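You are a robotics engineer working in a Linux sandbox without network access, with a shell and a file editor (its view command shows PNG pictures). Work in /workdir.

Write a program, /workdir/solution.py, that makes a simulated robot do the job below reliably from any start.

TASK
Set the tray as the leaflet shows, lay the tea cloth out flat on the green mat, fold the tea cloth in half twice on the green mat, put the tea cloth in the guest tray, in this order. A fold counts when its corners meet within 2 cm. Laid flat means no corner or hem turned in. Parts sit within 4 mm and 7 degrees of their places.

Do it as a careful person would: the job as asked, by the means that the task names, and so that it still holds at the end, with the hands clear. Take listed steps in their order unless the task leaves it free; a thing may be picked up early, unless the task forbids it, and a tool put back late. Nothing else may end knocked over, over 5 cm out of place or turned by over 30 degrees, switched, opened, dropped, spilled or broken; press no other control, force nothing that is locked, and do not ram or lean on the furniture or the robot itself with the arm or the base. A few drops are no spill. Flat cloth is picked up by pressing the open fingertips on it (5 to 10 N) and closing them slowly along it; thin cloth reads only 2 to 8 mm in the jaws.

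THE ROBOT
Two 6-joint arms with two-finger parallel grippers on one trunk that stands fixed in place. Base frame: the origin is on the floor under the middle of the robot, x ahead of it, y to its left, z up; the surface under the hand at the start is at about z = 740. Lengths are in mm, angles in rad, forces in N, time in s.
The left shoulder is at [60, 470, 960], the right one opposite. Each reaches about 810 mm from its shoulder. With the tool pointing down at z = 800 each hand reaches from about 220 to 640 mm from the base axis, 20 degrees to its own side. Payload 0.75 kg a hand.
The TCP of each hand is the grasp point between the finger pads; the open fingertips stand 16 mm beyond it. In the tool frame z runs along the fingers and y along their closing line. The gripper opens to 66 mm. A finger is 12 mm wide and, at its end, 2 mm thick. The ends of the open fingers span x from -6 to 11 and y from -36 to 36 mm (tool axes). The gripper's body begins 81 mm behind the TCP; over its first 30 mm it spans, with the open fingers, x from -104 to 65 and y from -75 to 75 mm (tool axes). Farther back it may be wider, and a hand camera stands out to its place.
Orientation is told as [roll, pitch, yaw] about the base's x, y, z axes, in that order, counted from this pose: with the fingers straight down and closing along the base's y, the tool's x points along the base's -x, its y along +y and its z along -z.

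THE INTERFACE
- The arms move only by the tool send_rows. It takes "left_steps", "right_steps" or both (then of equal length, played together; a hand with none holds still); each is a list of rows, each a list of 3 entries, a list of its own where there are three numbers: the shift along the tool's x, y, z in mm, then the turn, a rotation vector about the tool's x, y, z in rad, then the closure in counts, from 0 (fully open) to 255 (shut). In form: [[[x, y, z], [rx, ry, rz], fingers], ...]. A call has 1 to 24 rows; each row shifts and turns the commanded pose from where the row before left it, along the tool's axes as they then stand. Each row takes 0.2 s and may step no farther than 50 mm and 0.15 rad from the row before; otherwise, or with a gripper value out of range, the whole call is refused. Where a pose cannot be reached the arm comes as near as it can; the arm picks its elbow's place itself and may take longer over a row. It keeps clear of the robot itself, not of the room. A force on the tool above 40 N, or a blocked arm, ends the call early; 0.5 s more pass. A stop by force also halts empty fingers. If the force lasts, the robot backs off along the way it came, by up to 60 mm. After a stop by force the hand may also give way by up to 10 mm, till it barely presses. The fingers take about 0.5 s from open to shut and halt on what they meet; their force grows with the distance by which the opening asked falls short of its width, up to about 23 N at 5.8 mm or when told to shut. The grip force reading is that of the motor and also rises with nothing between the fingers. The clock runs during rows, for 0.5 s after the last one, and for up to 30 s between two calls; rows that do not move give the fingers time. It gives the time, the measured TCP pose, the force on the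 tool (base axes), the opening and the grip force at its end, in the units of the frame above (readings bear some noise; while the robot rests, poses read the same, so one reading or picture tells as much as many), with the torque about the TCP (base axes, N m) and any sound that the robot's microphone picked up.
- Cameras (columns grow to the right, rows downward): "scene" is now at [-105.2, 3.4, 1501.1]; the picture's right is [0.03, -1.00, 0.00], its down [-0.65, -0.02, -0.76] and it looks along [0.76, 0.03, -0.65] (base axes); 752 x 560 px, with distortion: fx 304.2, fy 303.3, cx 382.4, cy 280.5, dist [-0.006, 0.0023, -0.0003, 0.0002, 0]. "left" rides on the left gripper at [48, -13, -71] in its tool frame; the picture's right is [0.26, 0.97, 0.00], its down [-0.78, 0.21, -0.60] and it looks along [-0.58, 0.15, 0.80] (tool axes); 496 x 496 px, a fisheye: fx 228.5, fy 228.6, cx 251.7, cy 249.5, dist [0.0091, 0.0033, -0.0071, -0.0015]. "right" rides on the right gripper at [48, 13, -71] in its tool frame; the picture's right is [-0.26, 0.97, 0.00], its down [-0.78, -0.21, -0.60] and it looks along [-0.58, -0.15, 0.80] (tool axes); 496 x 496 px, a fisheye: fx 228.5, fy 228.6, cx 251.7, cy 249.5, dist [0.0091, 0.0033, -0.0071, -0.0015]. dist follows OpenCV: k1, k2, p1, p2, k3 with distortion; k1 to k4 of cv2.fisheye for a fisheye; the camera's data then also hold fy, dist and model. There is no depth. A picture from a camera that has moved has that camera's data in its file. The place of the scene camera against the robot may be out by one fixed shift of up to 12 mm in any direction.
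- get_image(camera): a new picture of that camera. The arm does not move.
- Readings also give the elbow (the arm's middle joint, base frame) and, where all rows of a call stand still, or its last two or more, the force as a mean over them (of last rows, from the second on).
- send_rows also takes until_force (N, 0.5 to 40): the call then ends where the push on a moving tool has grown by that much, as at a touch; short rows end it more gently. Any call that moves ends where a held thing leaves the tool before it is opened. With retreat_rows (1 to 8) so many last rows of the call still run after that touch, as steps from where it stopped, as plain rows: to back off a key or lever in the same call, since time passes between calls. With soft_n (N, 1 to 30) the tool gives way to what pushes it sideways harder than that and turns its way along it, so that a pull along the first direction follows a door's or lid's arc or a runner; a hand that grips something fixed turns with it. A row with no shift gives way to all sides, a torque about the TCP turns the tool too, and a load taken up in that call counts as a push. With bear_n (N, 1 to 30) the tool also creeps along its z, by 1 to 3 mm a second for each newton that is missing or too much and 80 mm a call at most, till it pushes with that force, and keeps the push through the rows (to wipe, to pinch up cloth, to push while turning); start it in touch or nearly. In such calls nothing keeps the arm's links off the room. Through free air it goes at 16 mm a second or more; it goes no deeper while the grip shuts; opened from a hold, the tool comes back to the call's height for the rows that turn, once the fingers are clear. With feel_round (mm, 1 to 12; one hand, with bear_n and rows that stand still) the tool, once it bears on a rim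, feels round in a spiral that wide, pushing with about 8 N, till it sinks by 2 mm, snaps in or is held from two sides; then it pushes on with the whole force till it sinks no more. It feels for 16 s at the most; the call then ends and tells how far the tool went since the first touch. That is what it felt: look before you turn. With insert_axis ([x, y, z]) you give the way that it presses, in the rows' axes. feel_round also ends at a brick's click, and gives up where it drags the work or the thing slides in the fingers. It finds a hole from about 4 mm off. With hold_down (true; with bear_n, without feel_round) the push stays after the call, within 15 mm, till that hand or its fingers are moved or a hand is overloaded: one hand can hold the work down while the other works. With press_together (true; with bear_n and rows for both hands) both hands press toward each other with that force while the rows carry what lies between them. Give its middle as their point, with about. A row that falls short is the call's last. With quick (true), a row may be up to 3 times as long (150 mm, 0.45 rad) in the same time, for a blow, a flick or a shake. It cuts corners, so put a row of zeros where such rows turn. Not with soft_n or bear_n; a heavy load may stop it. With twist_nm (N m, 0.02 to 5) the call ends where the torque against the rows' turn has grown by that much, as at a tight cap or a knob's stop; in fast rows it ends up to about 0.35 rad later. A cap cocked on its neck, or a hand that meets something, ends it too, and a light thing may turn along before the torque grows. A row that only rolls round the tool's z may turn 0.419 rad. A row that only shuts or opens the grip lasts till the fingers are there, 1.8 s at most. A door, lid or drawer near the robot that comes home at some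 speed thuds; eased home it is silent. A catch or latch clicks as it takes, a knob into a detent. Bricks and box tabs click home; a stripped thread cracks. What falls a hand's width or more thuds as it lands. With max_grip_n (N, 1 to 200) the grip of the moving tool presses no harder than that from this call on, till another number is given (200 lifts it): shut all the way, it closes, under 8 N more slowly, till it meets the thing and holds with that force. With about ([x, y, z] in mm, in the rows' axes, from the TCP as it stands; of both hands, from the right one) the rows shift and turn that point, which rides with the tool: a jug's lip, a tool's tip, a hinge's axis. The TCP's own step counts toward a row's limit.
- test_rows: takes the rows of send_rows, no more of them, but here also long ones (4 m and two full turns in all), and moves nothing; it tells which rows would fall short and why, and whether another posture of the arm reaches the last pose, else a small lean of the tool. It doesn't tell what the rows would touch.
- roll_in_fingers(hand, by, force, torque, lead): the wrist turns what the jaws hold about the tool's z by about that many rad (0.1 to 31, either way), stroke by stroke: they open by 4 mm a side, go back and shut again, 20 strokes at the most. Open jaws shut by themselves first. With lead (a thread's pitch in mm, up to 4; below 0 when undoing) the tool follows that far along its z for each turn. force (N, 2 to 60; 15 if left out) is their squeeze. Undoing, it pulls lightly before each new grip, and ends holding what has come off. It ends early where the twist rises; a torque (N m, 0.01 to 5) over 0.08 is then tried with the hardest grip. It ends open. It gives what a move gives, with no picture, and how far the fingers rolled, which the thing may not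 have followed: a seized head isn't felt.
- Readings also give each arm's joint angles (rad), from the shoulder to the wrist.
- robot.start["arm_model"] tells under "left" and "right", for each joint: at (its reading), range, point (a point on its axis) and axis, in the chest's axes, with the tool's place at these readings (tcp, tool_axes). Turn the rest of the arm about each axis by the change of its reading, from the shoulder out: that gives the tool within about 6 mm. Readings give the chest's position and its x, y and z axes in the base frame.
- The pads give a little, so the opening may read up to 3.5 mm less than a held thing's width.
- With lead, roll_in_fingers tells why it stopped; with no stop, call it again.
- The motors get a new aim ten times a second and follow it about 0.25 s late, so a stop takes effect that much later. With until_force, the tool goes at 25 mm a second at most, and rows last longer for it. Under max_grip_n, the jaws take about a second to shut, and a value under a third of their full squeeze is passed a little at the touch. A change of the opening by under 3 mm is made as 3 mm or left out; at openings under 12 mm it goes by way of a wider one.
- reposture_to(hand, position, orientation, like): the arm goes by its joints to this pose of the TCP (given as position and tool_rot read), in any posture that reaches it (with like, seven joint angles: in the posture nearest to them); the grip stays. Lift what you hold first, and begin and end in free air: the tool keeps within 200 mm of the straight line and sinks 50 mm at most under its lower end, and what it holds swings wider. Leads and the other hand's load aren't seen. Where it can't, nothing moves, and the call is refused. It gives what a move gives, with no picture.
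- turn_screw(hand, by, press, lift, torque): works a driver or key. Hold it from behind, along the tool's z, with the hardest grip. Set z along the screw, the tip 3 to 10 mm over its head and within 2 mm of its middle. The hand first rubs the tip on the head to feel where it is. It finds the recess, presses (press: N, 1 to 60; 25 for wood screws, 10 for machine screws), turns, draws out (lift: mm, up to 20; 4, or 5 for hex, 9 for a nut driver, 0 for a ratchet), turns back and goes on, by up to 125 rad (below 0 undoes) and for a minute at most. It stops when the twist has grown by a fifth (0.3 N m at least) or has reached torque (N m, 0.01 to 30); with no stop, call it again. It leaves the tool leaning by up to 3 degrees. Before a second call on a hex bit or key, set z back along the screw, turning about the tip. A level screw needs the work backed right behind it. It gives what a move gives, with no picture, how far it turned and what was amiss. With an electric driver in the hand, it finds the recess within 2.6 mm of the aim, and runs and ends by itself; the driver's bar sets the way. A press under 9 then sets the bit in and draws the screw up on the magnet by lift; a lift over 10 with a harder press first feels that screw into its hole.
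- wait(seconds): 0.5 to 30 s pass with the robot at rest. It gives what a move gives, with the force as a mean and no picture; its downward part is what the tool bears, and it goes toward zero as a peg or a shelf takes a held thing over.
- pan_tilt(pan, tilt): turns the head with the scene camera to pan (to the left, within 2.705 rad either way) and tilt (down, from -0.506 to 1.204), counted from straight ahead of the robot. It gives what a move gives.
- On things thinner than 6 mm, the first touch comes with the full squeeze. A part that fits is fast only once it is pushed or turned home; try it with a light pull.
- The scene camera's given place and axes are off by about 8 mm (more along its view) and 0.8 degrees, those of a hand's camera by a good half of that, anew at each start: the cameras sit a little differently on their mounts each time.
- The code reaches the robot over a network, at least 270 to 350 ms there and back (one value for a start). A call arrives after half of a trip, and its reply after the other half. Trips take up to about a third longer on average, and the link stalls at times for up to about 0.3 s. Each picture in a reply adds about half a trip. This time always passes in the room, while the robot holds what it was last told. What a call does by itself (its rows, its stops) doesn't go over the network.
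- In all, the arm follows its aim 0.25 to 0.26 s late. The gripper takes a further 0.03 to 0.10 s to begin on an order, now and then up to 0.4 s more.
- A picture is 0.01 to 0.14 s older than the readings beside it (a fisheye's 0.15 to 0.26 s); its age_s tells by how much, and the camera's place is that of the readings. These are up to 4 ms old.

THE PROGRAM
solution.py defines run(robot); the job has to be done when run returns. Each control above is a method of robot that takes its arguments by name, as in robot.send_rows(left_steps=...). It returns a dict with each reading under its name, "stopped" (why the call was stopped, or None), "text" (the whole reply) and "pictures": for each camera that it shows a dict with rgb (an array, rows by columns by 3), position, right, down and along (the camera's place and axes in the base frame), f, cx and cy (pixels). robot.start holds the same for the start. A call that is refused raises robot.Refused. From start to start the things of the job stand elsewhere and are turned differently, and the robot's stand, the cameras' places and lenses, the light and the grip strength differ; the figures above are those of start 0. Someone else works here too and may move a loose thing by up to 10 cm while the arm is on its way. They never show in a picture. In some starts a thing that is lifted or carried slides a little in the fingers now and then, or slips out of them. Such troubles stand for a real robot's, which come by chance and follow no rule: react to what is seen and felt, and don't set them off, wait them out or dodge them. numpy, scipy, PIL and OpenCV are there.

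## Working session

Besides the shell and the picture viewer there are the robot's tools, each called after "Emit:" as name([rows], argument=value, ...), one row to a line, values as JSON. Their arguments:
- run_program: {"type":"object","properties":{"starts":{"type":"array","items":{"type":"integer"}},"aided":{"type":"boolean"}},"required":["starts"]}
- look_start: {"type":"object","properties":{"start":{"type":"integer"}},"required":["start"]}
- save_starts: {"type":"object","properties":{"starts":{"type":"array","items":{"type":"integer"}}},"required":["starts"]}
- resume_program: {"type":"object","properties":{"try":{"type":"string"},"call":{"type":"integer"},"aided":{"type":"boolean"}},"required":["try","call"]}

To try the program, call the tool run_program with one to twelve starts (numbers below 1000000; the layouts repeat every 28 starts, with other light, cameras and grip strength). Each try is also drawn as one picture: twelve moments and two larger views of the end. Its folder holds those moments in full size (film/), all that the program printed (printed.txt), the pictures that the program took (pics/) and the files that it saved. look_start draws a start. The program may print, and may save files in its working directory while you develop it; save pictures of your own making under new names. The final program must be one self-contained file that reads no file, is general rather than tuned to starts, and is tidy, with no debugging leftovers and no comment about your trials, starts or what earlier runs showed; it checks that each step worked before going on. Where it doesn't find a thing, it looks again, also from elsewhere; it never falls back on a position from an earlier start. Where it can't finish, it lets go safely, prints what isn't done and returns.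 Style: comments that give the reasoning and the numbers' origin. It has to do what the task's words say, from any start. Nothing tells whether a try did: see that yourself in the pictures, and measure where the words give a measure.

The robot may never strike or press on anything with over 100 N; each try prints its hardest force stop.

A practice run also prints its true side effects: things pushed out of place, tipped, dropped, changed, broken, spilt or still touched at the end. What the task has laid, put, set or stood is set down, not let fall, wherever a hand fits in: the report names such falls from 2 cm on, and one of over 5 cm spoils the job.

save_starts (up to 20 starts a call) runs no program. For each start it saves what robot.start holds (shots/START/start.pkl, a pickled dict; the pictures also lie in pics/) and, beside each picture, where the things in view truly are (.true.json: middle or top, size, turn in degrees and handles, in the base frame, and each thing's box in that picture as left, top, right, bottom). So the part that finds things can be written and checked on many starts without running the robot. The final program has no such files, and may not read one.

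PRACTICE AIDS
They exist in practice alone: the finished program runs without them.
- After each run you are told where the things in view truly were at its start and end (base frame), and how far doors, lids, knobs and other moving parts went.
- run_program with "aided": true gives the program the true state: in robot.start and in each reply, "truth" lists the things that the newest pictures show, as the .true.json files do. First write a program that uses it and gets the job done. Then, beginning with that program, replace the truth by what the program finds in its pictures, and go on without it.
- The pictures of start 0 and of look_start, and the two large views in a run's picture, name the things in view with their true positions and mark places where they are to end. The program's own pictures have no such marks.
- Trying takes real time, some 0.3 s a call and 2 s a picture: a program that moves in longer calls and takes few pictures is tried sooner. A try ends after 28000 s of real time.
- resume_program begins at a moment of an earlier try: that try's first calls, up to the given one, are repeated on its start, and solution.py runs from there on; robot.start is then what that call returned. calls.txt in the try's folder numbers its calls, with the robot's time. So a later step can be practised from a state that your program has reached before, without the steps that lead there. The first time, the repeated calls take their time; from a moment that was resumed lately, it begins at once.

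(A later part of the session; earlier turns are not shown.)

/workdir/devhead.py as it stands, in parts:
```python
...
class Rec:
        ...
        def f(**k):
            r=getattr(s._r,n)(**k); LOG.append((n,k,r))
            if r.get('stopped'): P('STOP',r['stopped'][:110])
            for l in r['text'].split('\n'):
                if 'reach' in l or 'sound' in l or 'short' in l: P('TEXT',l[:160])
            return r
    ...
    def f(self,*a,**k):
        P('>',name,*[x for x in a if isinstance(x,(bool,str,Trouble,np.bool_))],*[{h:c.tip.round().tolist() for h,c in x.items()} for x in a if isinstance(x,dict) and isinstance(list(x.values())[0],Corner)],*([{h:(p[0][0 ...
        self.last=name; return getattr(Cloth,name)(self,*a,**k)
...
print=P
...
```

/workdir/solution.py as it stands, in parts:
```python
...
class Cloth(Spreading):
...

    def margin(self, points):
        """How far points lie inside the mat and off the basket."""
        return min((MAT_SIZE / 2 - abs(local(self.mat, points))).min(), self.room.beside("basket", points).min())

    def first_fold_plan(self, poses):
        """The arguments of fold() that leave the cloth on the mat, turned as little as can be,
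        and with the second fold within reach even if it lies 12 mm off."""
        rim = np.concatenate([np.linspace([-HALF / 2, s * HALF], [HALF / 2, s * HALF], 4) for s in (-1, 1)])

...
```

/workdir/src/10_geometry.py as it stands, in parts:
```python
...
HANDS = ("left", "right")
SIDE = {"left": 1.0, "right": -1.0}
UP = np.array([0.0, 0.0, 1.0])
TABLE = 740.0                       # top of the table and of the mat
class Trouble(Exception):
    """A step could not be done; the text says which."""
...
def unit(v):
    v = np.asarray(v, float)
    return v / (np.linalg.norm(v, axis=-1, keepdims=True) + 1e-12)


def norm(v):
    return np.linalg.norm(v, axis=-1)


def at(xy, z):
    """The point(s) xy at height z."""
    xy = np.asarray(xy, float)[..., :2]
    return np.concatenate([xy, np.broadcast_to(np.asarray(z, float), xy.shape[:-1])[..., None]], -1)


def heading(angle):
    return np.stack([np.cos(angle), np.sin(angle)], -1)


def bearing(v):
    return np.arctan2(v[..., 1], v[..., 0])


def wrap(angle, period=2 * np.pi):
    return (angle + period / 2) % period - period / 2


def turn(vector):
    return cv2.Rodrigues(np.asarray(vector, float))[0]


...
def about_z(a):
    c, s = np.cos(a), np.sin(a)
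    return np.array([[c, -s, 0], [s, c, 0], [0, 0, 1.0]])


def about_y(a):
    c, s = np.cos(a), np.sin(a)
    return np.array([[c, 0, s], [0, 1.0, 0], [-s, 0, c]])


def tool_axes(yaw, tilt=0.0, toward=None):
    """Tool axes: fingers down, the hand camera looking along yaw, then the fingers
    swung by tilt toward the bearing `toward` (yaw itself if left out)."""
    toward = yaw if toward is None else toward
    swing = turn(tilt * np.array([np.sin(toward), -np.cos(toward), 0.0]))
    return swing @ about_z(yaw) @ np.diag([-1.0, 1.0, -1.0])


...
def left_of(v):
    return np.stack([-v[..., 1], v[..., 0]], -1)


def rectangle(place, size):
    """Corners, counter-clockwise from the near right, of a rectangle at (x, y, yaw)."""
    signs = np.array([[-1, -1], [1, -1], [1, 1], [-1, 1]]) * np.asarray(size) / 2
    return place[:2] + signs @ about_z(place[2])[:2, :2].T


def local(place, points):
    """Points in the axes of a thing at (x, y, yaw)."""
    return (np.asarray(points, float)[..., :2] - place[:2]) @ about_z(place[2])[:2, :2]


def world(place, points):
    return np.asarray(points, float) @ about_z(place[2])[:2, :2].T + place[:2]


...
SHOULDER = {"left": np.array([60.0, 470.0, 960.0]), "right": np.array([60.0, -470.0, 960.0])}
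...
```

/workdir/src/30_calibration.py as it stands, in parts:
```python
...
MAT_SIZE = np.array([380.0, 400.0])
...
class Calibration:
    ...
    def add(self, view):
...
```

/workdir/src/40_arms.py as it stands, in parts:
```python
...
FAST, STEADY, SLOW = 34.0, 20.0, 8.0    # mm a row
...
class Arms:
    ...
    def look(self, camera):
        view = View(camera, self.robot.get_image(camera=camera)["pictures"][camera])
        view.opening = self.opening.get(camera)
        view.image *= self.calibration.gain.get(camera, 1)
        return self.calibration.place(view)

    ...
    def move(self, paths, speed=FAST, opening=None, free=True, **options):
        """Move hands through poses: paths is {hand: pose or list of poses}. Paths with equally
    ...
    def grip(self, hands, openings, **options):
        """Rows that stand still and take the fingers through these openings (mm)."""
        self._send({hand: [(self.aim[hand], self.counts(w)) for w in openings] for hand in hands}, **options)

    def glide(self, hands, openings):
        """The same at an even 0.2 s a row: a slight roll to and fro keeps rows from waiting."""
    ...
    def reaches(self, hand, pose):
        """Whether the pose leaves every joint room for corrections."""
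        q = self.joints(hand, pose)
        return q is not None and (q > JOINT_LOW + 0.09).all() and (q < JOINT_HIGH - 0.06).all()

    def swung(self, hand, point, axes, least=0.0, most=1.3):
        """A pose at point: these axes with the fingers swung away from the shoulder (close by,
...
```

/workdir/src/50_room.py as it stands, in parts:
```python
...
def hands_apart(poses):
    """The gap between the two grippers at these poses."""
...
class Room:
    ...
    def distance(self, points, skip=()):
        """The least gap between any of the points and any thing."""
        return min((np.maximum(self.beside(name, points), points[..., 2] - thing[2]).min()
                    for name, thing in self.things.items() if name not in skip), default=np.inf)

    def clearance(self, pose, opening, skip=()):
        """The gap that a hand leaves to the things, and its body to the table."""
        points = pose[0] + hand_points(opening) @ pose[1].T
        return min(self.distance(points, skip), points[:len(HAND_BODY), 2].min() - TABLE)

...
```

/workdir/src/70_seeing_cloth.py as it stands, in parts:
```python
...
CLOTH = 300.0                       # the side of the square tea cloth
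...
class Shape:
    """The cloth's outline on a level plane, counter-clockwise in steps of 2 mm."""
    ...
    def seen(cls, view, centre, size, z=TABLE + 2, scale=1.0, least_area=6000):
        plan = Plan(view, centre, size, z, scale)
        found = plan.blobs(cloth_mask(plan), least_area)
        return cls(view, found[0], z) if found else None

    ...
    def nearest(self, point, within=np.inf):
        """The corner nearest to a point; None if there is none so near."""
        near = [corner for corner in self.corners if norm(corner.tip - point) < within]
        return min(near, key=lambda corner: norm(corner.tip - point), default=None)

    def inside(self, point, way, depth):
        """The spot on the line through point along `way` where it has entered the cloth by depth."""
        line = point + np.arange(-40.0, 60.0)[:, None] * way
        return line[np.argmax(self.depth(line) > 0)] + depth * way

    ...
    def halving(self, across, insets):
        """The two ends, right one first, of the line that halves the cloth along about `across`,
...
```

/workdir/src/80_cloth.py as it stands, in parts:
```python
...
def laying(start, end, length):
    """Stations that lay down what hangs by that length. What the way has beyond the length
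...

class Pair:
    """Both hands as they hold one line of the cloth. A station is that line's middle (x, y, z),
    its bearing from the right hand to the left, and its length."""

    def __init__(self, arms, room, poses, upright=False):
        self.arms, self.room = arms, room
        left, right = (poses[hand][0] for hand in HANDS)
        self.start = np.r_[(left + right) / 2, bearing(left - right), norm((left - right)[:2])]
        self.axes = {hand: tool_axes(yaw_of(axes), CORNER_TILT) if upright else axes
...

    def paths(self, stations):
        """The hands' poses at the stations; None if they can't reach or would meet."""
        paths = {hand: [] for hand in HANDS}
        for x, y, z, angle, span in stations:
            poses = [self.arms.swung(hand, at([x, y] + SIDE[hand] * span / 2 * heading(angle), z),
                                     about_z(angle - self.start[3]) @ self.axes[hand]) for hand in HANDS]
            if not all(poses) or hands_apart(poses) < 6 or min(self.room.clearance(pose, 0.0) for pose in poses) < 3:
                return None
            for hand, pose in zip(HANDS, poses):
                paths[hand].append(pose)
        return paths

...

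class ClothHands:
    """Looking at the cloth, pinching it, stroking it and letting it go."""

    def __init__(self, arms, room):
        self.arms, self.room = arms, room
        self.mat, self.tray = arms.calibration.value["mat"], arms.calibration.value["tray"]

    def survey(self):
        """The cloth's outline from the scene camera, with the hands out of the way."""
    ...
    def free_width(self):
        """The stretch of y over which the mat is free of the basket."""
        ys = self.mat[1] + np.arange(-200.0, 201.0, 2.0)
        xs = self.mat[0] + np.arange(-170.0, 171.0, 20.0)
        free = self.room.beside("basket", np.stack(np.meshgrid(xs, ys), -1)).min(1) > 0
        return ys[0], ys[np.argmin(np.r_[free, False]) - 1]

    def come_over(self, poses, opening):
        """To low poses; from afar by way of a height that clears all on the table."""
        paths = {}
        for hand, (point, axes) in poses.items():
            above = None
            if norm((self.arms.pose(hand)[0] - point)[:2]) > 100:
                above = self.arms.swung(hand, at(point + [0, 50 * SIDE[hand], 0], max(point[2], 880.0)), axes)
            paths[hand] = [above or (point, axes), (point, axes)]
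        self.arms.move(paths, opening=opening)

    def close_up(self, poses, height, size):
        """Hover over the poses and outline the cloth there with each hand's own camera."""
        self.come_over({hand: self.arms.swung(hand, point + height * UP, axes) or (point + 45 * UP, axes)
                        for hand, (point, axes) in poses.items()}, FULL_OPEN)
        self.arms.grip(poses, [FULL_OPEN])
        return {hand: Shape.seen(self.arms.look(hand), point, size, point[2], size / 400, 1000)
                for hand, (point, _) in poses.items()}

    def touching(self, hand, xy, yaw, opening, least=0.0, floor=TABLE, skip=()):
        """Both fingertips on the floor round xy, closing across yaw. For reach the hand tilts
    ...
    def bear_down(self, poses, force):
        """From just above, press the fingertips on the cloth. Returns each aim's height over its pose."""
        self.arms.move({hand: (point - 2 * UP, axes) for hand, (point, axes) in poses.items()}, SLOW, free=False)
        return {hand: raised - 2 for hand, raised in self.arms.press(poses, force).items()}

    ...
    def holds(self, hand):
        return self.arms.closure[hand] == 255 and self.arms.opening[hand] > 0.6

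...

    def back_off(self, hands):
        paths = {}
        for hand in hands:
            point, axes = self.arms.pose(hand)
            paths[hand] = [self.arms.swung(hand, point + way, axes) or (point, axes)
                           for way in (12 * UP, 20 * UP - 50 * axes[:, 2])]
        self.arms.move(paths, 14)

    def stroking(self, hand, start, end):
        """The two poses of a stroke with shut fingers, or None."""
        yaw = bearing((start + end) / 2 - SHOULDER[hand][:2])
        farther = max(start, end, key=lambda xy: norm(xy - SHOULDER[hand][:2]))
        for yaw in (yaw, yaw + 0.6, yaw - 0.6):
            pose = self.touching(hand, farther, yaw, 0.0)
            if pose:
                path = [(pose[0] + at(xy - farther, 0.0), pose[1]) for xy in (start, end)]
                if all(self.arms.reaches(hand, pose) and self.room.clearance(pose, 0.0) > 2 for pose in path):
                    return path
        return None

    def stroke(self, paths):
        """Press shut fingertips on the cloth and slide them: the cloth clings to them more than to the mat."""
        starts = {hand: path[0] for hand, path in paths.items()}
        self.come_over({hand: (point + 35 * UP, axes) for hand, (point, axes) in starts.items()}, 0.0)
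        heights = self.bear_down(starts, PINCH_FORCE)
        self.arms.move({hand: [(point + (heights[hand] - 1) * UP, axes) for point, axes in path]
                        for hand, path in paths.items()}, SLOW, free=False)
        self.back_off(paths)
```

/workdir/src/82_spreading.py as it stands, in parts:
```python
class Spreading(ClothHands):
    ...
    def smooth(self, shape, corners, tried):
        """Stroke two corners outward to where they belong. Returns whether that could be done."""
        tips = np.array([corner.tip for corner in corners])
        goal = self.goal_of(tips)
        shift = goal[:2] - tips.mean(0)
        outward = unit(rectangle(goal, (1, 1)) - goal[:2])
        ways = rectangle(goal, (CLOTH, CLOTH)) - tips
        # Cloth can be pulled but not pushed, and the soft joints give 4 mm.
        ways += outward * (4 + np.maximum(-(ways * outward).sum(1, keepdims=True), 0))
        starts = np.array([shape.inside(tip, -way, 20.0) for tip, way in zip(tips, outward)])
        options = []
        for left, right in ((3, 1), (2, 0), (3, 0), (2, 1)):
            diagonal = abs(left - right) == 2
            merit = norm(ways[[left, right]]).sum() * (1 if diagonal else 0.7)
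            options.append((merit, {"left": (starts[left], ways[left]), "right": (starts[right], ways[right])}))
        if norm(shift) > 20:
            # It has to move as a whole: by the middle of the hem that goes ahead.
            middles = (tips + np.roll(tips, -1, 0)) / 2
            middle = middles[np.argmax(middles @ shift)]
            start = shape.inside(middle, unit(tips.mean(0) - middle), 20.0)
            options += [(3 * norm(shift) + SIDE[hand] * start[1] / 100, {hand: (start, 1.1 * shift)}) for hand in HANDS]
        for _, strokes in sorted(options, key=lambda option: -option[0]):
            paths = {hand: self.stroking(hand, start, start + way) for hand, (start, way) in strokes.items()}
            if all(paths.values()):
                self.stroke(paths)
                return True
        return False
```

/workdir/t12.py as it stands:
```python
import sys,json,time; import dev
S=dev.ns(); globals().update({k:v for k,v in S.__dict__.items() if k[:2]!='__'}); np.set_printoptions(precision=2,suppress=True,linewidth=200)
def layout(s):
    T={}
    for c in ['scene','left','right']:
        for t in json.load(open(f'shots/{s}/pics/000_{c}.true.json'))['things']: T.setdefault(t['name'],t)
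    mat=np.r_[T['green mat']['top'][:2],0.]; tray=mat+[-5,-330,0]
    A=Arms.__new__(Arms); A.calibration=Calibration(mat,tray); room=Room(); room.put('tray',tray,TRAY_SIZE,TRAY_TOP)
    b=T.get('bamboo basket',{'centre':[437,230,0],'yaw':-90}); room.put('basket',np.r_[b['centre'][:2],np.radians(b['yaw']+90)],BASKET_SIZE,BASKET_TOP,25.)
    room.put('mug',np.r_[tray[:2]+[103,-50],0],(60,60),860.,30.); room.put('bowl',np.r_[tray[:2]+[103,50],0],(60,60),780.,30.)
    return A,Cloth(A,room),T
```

View /workdir/v/a.png

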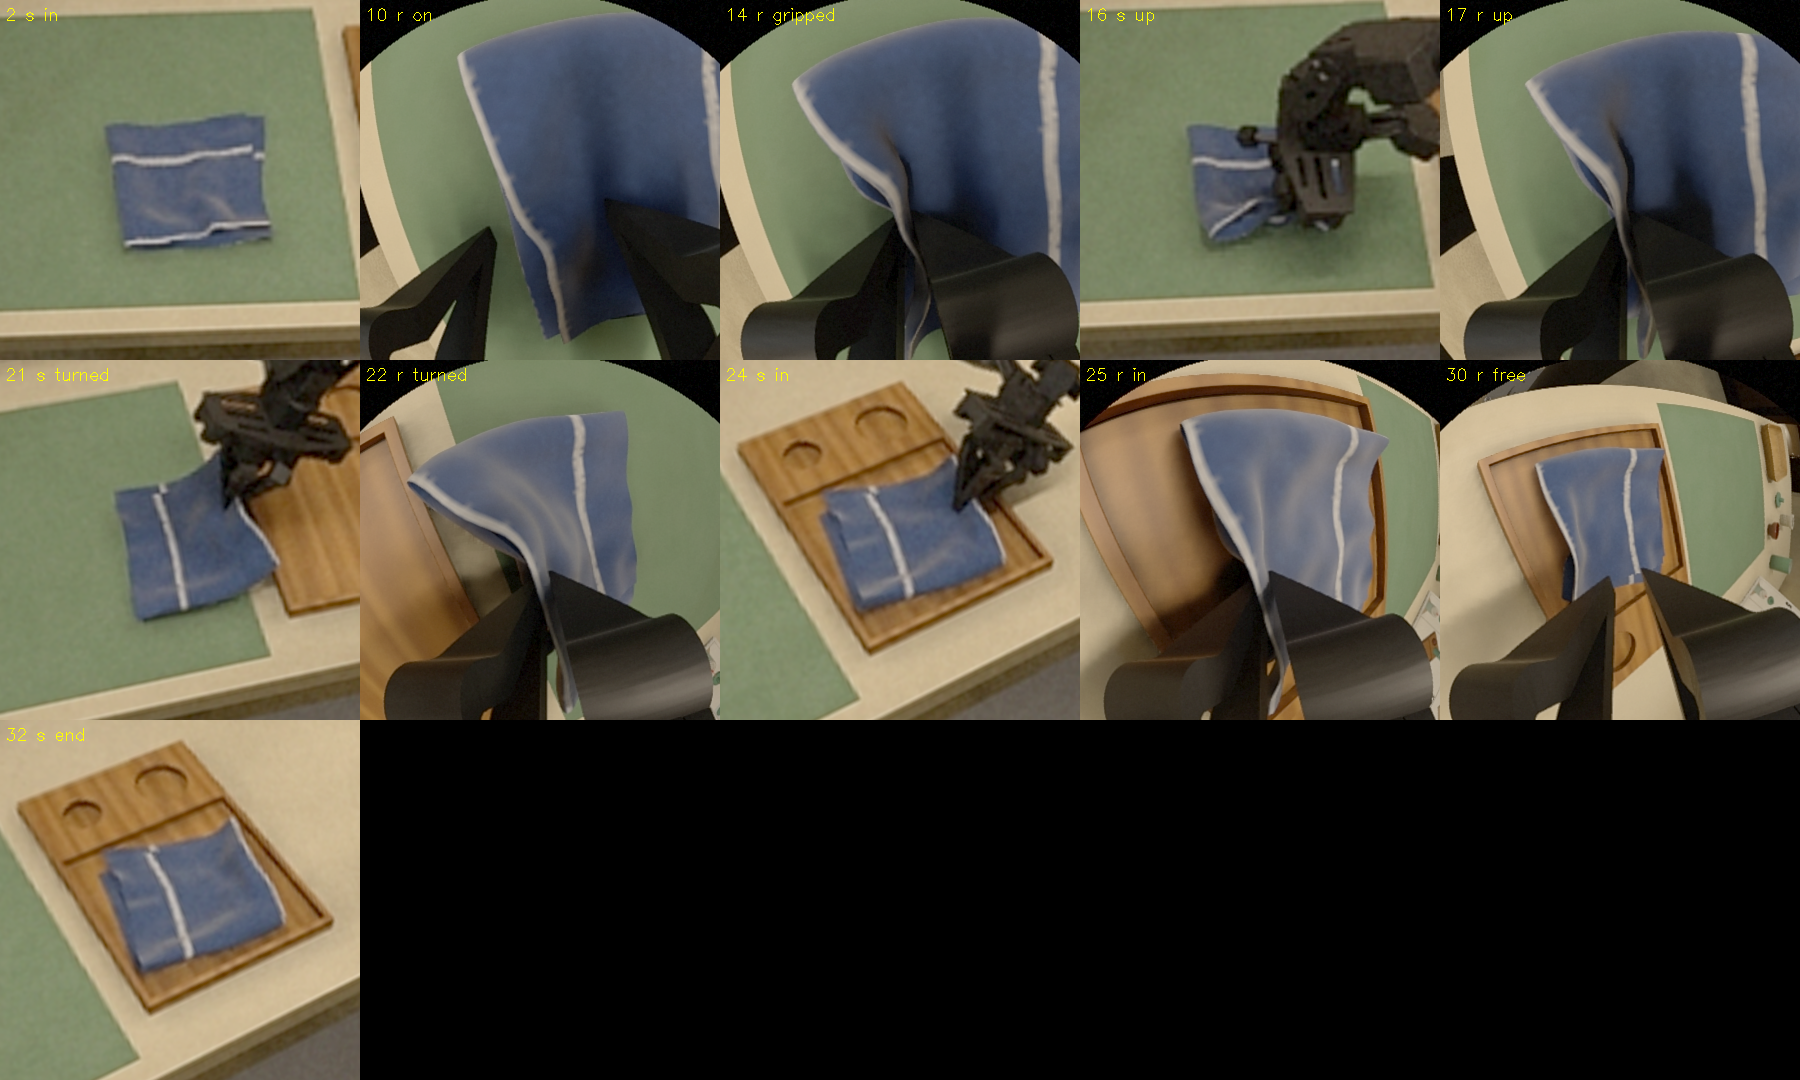

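```bash
cd /workdir
python3 - <<'EOF'
s=open('src/80_cloth.py').read()
old=s[s.index('    def paths(self, stations):'):s.index('class ClothHands')]
new='''    def paths(self, stations, leans=0.0):
        """The hands' poses at the stations, leaning back by so much; None if they can't reach or would meet."""
        paths = {hand: [] for hand in HANDS}
        for (x, y, z, angle, span), lean in zip(stations, np.broadcast_to(leans, len(stations))):
            swing = turn(-lean * at(heading(angle), 0.0)) @ about_z(angle - self.start[3])
            poses = [self.arms.swung(hand, at([x, y] + SIDE[hand] * span / 2 * heading(angle), z),
                                     swing @ self.axes[hand]) for hand in HANDS]
            if not all(poses) or hands_apart(poses) < 6 or min(self.room.clearance(pose, 0.0) for pose in poses) < 3:
                return None
            for hand, pose in zip(HANDS, poses):
                paths[hand].append(pose)
        return paths

    def go(self, stations, speed, leans=0.0, **options):
        paths = self.paths(stations, leans)
        if paths is None:
            raise Trouble("the hands can't reach where the cloth has to go")
        self.arms.move(paths, speed, **options)


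'''
s=s.replace(old,new)
s=s.replace('''    def back_off(self, hands):
''','''    def slip_off(self, hands):
        """Leaning hands let go: the lower finger stays while the jaws open, then slides out from under."""
        poses = {hand: self.arms.pose(hand) for hand in hands}
        poses = {hand: (point + 7 * upper(axes), axes) for hand, (point, axes) in poses.items()}
        self.arms.move(poses, 4, opening=14.0)
        self.arms.grip(hands, [14.0])
        self.arms.move({hand: [self.arms.swung(hand, point - back * axes[:, 2] + rise * UP, axes) or (point, axes)
                               for back, rise in ((30, -8), (50, 10), (60, 50))]
                        for hand, (point, axes) in poses.items()}, SLOW)

    def back_off(self, hands):
''')
s=s.replace('''class Pair:''','''def upper(axes):
    """The way from a leaning hand's middle to its upper finger; nil if both are level."""
    return axes[:, 1] * np.clip(axes[2, 1] / 0.4, -1, 1)


class Pair:''')
old=s[s.index('    def stroking(self, hand, start, end):'):s.index('    def stroke(self, paths):')]
new='''    def stroking(self, hand, points):
        """The poses of a stroke with shut fingers through these points, or None."""
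        yaw = bearing(np.mean(points, 0) - SHOULDER[hand][:2])
        farthest = max(points, key=lambda xy: norm(xy - SHOULDER[hand][:2]))
        for yaw in (yaw, yaw + 0.6, yaw - 0.6):
            pose = self.touching(hand, farthest, yaw, 0.0)
            if pose:
                path = [(pose[0] + at(xy - farthest, 0.0), pose[1]) for xy in points]
                if all(self.fits(hand, pose, 0.0) for pose in path):
                    return path
        return None

'''
s=s.replace(old,new)
s=s.replace('''    def come_over(self, poses, opening):''','''    def margin(self, points):
        """How far points lie inside the mat and off the basket."""
        return min((MAT_SIZE / 2 - abs(local(self.mat, points))).min(), self.room.beside("basket", points).min())

    def fits(self, hand, pose, opening):
        return pose is not None and self.arms.reaches(hand, pose) and self.room.clearance(pose, opening) > 2

    def come_over(self, poses, opening):''')
open('src/80_cloth.py','w').write(s)
s=open('src/82_spreading.py').read()
s=s.replace("self.stroking(hand, start, start + way)","self.stroking(hand, [start, start + way])")
open('src/82_spreading.py','w').write(s)
s=open('src/70_seeing_cloth.py').read()
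s=s.replace('''    def inside(self, point, way, depth):''','''    def outmost(self, way, point, within):
        """The outline's farthest point along `way` among those near point."""
        near = self.outline[norm(self.outline - point) < within]
        if not len(near):
            raise Trouble("the tea cloth is not where it should be")
        return near[np.argmax(near @ way)]

    def inside(self, point, way, depth):''')
open('src/70_seeing_cloth.py','w').write(s)
EOF
cat > src/84_folding.py <<'EOF'


# ----------------------------------------------------------------- folding
# A strip's or a packet's place has its x from the first crease to the hems. The crease
# lies toward the robot, so the strip runs from right to left.

HALF = CLOTH / 2
LOWEST_LEAN = 0.73      # leaning further, a gripper's body would meet the table
FOLD_GRIP = 49.0        # the cloth buckles in steps of a sixth of 100 mm; this takes three of them
FOLD_HANG = HALF - 16   # what hangs below the fingertips from a pinched fold line
FOLD_INSET = 17.0       # from an edge to the middle of the 12 mm wide fingertips
CREASE_GRIP = 40.0      # one finger on the mat, the other two steps into the cloth
SCOOP_GRIP = 54.0
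END_SPAN = 110.0        # between the hands at the strip's end
END_HANG = CLOTH - 28   # what hangs below them
END_TAB = np.array([-27.0, 35.0])       # the right hand's fingertips from the corners that it lays down


def outline_of(place, size):
    """Points round a rectangle."""
    corners = rectangle(place, size)
    return np.linspace(corners, np.roll(corners, -1, 0), 6, endpoint=False).reshape(-1, 2)


def scooping(xy, height, yaw, opening):
    """The right hand leaning low along a strip, with its lower fingertip at xy and that height."""
    axes = about_z(yaw) @ tool_axes(0.0, LOWEST_LEAN, np.pi / 2)
    return at(xy, TABLE + height) + upper(axes) * opening / 2, axes


def on_crease(yaw, tilt, lean):
    """The left hand's axes astride a crease: tilted along it, and leaning back out of the other's way."""
    return about_z(yaw) @ about_y(-lean) @ tool_axes(-np.pi / 2, tilt)


class Folding(Spreading):

    # ---- the first fold
    # Carried corner to corner, so stiff a cloth buckles into a Z. So the hands pinch the fold line
    # itself and lift it: both halves then hang side by side, equally long, and are laid down together.

    def first_fold(self, shape):
        across = heading(shape.place[2])
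        # The scene camera looks from this side, so the cloth's ripples show its outline 3 mm too far.
        right, left = shape.halving(across, (FOLD_INSET, FOLD_INSET)) - 3 * across
        poses = {"left": self.touching("left", left, bearing(right - left), FOLD_GRIP),
                 "right": self.touching("right", right, bearing(left - right), FOLD_GRIP)}
        if not all(poses.values()):
            raise Trouble("there is no room to pinch the fold line")
        if self.pinch(poses, FOLD_GRIP):
            raise Trouble("the fold line could not be pinched")
        pair = Pair(self.arms, self.room, poses)
        pair.start[4] += TAUT
        turned = wrap(self.mat[2] + np.pi / 2 - pair.start[3])
        low, high = self.free_width()
        # Leaning hands clear the robot's deck from x = 335 on.
        crease = np.array([max(335.0, self.mat[0] - MAT_SIZE[0] / 2 + 25),
                           np.clip(15.0, *sorted([min(low + HALF + 12, (low + high) / 2),
                                                  max(high - HALF - 12, (low + high) / 2)]))])

        def station(ahead, height):
            return pair.station(crease + ahead * heading(self.mat[2]), TABLE + height, turned)

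        # Straight up first, so that both halves are drawn in alike. Then the hands lean back,
        # and the crease comes down flat instead of standing up between the fingers.
        lifted = [pair.station(pair.start[:2], TABLE + height) for height in (80, 165)]
        pair.go(lifted + [station(FOLD_HANG + 50, 165), station(FOLD_HANG + 50, 175)], 12, (0, 0, 0.6, 1.3))
        self.arms.grip(HANDS, [0] * 3)
        # The lower half lags behind by the bend under the fingers; a low drag draws it level.
        down = np.r_[laying(station(FOLD_HANG + 50, 0), station(30, 18), FOLD_HANG - 6), [station(22, 9), station(0, 8)]]
        pair.go(down, 10, np.interp(down[:, 2] - TABLE, (18, 60, 150), (LOWEST_LEAN, 1.0, 1.3)))
        self.slip_off(HANDS)

    def strip(self, shape):
        """The place of a cloth that lies neatly folded once; else None."""
        place = shape.place + [0, 0, 0 if shape.size[0] < shape.size[1] else -np.pi / 2]
        place[2] = wrap(place[2] + 0.5, np.pi) - 0.5
        corners = [shape.nearest(point, 25) for point in rectangle(place, (HALF, CLOTH))]
        if not all(corners):
            return None
        # Hems that miss each other by 20 mm make the strip 20 mm longer or 10 mm wider.
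        tips = local(place, [corner.tip for corner in corners])
        widths, lengths = tips[[1, 2], 0] - tips[[0, 3], 0], tips[[3, 2], 1] - tips[[0, 1], 1]
        self.measured = widths, lengths
        return place if (abs(widths - 149) < 13).all() and (abs(lengths - 300) < 17).all() else None

    # ---- the second fold
    # Two layers can't be pinched evenly from above. So the left hand lifts the crease's right end,
    # the right hand slides a finger under the corners there, and both lift the strip. They lay its
    # free end down and bring the held end back onto it; that way neither hand has to turn over.

    def crease_pose(self, end, yaw):
        """The left hand's pinch at a crease's right end, and its tilt; None if out of reach."""
        for inset in (10.0, 20.0, 30.0):
            for tilt in (0.4, 0.0):
                pose = self.touching("left", world(np.r_[end, yaw], [11, inset]), yaw - np.pi / 2, CREASE_GRIP, tilt)
                if pose:
                    return pose, np.arccos(-pose[1][2, 2])
        return None

    def lifted(self, pinch, tilt, yaw):
        """Where the left hand raises the crease's end to, so that the strip's end slopes down to the corners."""
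        return [self.arms.swung("left", pinch[0] + about_z(yaw) @ way,
                                on_crease(yaw, tilt + 0.0025 * way[2], 0.003 * way[2]))
                for way in ([8, 8, 40], [25, 20, 100])]

    @staticmethod
    def scoop_path(corner, holder, yaw):
        """The right hand's way under the sloping end: in where that is high, then along it to the corners."""
        along = unit(holder[:2] - 10 * left_of(heading(yaw)) - corner)
        return [scooping(corner + a * along - depth * left_of(along), height, yaw, SCOOP_GRIP)
                for a, depth, height in SCOOP]

    def can_pick(self, place):
        """Whether the hands can take the right end of a strip that lies there."""
        end, corner = rectangle(place, (HALF, CLOTH))[:2]
        found = self.crease_pose(end, place[2])
        holder = found and self.lifted(*found, place[2])[-1]
        if not holder:
            return False
        path = self.scoop_path(world(np.r_[corner, place[2]], [-21, -9]), holder[0], place[2])
        return all(self.fits("right", pose, SCOOP_GRIP) and hands_apart([holder, pose]) > 4 for pose in path)

    def slide_for_pick(self, place):
        """Stroke the strip, with a hand on each end, to the nearest place where it can be picked."""
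        def way(goal):
            return norm(rectangle(goal, (HALF, CLOTH)) - rectangle(place, (HALF, CLOTH))).max()

        goals = [np.r_[self.mat[:2] + [x, y], yaw] for x in range(-120, 81, 10) for y in range(-80, 81, 10)
                 for yaw in np.arange(-1.2, 0.31, 0.1)]
        # It arrives some 6 mm off. Where the mat is narrow, a corner may lie beside it for this while.
        for least in (5, -15, -40):
            room = [goal for goal in goals if self.margin(outline_of(goal, (HALF, CLOTH))) > least
                    and self.room.distance(at(outline_of(goal, (HALF, CLOTH)), TABLE), ["deck"]) > 5]
            for goal in sorted(room, key=way):
                if all(self.can_pick(goal + off) for off in ([0, 0, 0], [6, -6, 0])):
                    places = np.linspace(place, goal, 5)
                    paths = {hand: self.stroking(hand, [world(p, [-10, SIDE[hand] * (HALF - 35)]) for p in places])
                             for hand in HANDS}
                    if all(paths.values()):
                        return self.stroke(paths)
        raise Trouble("the mat leaves no place for the second fold within reach")

    def pick_end(self, place):
        """Take the strip's right end with both hands. Returns the left hand's tilt."""
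        arms, yaw = self.arms, place[2]
        out, along = heading(yaw), left_of(heading(yaw))
        end, corner = rectangle(place, (HALF, CLOTH))[:2]
        near = self.close_up({"left": self.crease_pose(end, yaw)[0]}, 70.0, 180.0)["left"]
        found = near and self.crease_pose(near.outmost(-out - along, end, 30), yaw)
        if not found:
            raise Trouble("the end of the crease is not where it was")
        pinch, tilt = found
        self.come_over({"left": (pinch[0] + 30 * UP, pinch[1])}, CREASE_GRIP)
        self.bear_down({"left": pinch}, 4.0)
        arms.glide(["left"], np.linspace(CREASE_GRIP, 14, 6)[1:])
        arms.grip(["left"], [0, 0])
        self.come_over({"right": scooping(corner - 45 * out - 55 * along, 40, yaw, SCOOP_GRIP)}, SCOOP_GRIP)
        arms.move({"left": self.lifted(pinch, tilt, yaw)}, SLOW)
        if not self.holds("left"):
            raise Trouble("the crease could not be pinched")
        arms.grip(["right"], [SCOOP_GRIP])
        corner = corner - 21 * out - 9 * along      # the lift draws it in
        near = Shape.seen(arms.look("right"), corner, 160.0, TABLE + 3, 0.5, 500)
        if near is None:
            raise Trouble("the strip's corners are not to be seen")
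        self.corner = corner = near.outmost(0.5 * out - along, corner, 50)
        path = self.scoop_path(corner, arms.pose("left")[0], yaw)
        if not all(self.fits("right", pose, SCOOP_GRIP) for pose in path):
            raise Trouble("there is no room under the strip's end")
        arms.move({"right": path}, SLOW)
        # The lower finger stays where it is while the jaws shut.
        point, axes = path[-1]
        arms.move({"right": (point - upper(axes) * (SCOOP_GRIP - 12) / 2, axes)}, 4, opening=(SCOOP_GRIP, 12.0))
        arms.grip(["right"], [0, 0])
        return tilt

    def end_poses(self, stations, tilt):
        """Both hands at the strip's end; None if they don't fit. A station is the right hand's x, y and
        height, the strip's yaw, and how far (0 to 1) the strip has turned from level to hanging."""
        paths = {hand: [] for hand in HANDS}
        for x, y, height, yaw, hang in stations:
            point = np.array([x, y, TABLE + height])
            # The left hand holds 12 mm nearer to the end, and turns with the crease.
            beside = about_z(yaw) @ [-END_SPAN, -12 * np.cos(hang * np.pi / 2), 12 * np.sin(hang * np.pi / 2)]
            poses = [self.arms.swung("left", point + beside, on_crease(yaw, tilt + 0.9 * hang, 0.15 * (1 - hang))),
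                     self.arms.swung("right", point, scooping(point, 0, yaw, 0)[1])]
            if not all(poses) or hands_apart(poses) < 0 or min(self.room.clearance(pose, 0.0) for pose in poses) < 3:
                return None
            for hand, pose in zip(HANDS, poses):
                paths[hand].append(pose)
        return paths

    def carry_end(self, stations, tilt, speed):
        paths = self.end_poses(stations, tilt)
        if paths is None:
            raise Trouble("the hands can't reach where the strip has to go")
        self.arms.move(paths, speed)

    @staticmethod
    def laying_foot(foot, aside):
        """Stations from the hang until half of the strip lies with its free corners at the place foot.
        The layer that touches first would slide out past the other; a brush that goes aside, toward
        the hems, holds it back."""
        ways = [(-38 - aside, -91, END_HANG + 15), (-38 - 0.7 * aside, -66, END_HANG - 6), (-38, -15, END_HANG - 20),
                (-33, 55, 0.82 * END_HANG), (-38, 109, 0.69 * END_HANG), (-38, 164, 140)]
        return [(*world(foot, way[:2]), way[2], foot[2], 1.0) for way in ways]

    @staticmethod
    def folding_back(foot, shares):
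        """Stations on the quarter circle that brings the held corners onto those at foot."""
        return [(*world(foot, [END_TAB[0], HALF - (HALF - END_TAB[1]) * np.sin(share * np.pi / 2)]),
                 12 + 123 * np.cos(share * np.pi / 2), foot[2], 1 - share) for share in shares]

    def foot_place(self, tilt):
        """Where to lay the free corners: on the mat, and with every station within reach."""
        feet = [np.r_[self.mat[:2] + [x, y], yaw] for x in range(-30, 161, 15) for y in range(-155, 41, 10)
                for yaw in np.arange(-0.6, 0.61, 0.15)]
        for foot in sorted(feet, key=lambda foot: norm(foot[:2] - [485, -100]) + 200 * abs(foot[2])):
            packet = np.r_[world(foot, [-HALF / 2, HALF / 2]), foot[2]]
            if self.margin(outline_of(packet, (HALF + 10, HALF + 10))) > 12 and self.end_poses(
                    self.laying_foot(foot, 70.0) + self.folding_back(foot + [10, 0, 0], (0.5, 1)), tilt):
                return foot
        raise Trouble("the mat leaves no place for the second fold within reach")

    def second_fold(self, place):
        arms = self.arms
        tilt = self.pick_end(place)
        goal = self.foot_place(tilt)
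        start = np.r_[arms.pose("right")[0][:2], place[2]]
        self.carry_end([(*world(start, way[:2]), way[2], place[2], hang) for *way, hang in
                        ((25, 0, 70, 0.3), (35, 0, 140, 0.7), (35, 15, 220, 1), (35, 35, END_HANG + 25, 1))], tilt, 12)
        # One layer reads about 1 mm, two read over 2.
        if arms.opening["right"] < 1.6:
            raise Trouble("the right hand has not got both corners")
        for aside in ASIDE:
            stations = self.laying_foot(goal, aside)
            self.carry_end([np.add(stations[0], [0, 30, 15, 0, 0]), stations[0]], tilt, 16)
            arms.grip(HANDS, [0] * 4)       # the swinging dies away
            self.carry_end(stations[1:], tilt, 12)
            foot = self.see_foot(goal)
            self.carry_end(self.folding_back(foot, (0, 0.22, 0.44)), tilt, SLOW)
            arms.grip(HANDS, [0])
            corners = self.see_corners(arms.look("right"), foot)
            if norm(corners[0] - corners[1]) < 17 or aside == ASIDE[-1]:
                break
            self.carry_end([np.add(station, [0, 0, 15, 0, 0]) for station in stations[:1:-1]], tilt, 16)
        foot[:2] = corners.mean(0)
        self.carry_end(self.folding_back(foot, (0.6, 0.78, 0.89, 1)), tilt, SLOW)
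        self.slip_off(HANDS)
        return corners

    def see_foot(self, goal):
        """The place of the strip's free corners, from the scene camera."""
        shape = Shape.seen(self.arms.look("scene"), world(goal, [-HALF / 2, 0]), 320.0, least_area=3000)
        if shape is None:
            raise Trouble("the strip's free end is not to be seen")
        out, along = heading(goal[2]), left_of(heading(goal[2]))
        end, corner = (shape.outmost(s * out - along, world(goal, [(s - 1) * HALF / 2, 0]), 80) for s in (-1, 1))
        if abs(norm(corner - end) - HALF) > 30:
            raise Trouble("the strip's free end does not lie flat")
        return np.r_[corner, bearing(corner - end)]

    @staticmethod
    def see_corners(view, foot):
        """The two outermost corners of those near the place foot: toward the hems, and toward the end."""
        shape = Shape.seen(view, foot[:2], 120.0, TABLE + 3, 0.4, 300)
        if shape is None:
            raise Trouble("the corners are not to be seen")
        out, along = heading(foot[2]), left_of(heading(foot[2]))
        return np.array([shape.outmost(way, foot[:2], 36) for way in (out - 0.3 * along, 0.3 * out - along)])


TAUT = 0.0
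ASIDE = (55.0, 70.0, 71.0)
SCOOP = ((55, -18, 18), (50, 18, 9), (25, 18, 6))
EOF
cat > src/86_cloth.py <<'EOF'


class Cloth(Folding):
    pass
EOF
cat > /tmp/t.py <<'EOF'
exec(open('t12.py').read())
for s in range(28):
    A,J,T=layout(s); t=time.time(); low,high=J.free_width()
    crease = np.array([max(335.0, J.mat[0] - MAT_SIZE[0] / 2 + 25),np.clip(15.0, *sorted([min(low + HALF + 12, (low + high) / 2),max(high - HALF - 12, (low + high) / 2)]))])
    place=np.r_[crease+[62,-8],0]; ok=J.can_pick(place); goal=place
    if not ok:
        got=[]; J.stroke=lambda paths:got.append(paths)
        try:
            J.slide_for_pick(place); l,r=got[0]['left'][-1][0][:2],got[0]['right'][-1][0][:2]; yaw=bearing(l-r)-np.pi/2; goal=np.r_[(l+r)/2+10*heading(yaw),yaw]
        except Trouble as e: goal=None
    o=''
    if goal is not None:
        end=rectangle(goal,(150,300))[0]; f=J.crease_pose(end,goal[2])
        try: o='tilt %.2f ins %.0f margin %.0f foot %s'%(f[1],local(np.r_[end,goal[2]],f[0][0])[1],J.margin(outline_of(goal,(150,300))),J.foot_place(f[1]))
        except Exception as e: o=str(e)
    print(s,(low,high),place,ok,goal,o,'%.1fs'%(time.time()-t))
EOF
python3 /tmp/t.py 2>&1 | sed 's/np.float64//g'
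```

```text
Still running in the background as job /tmp/bash_jobs.1000/1979c24ea7e8 (pid 9980).
```

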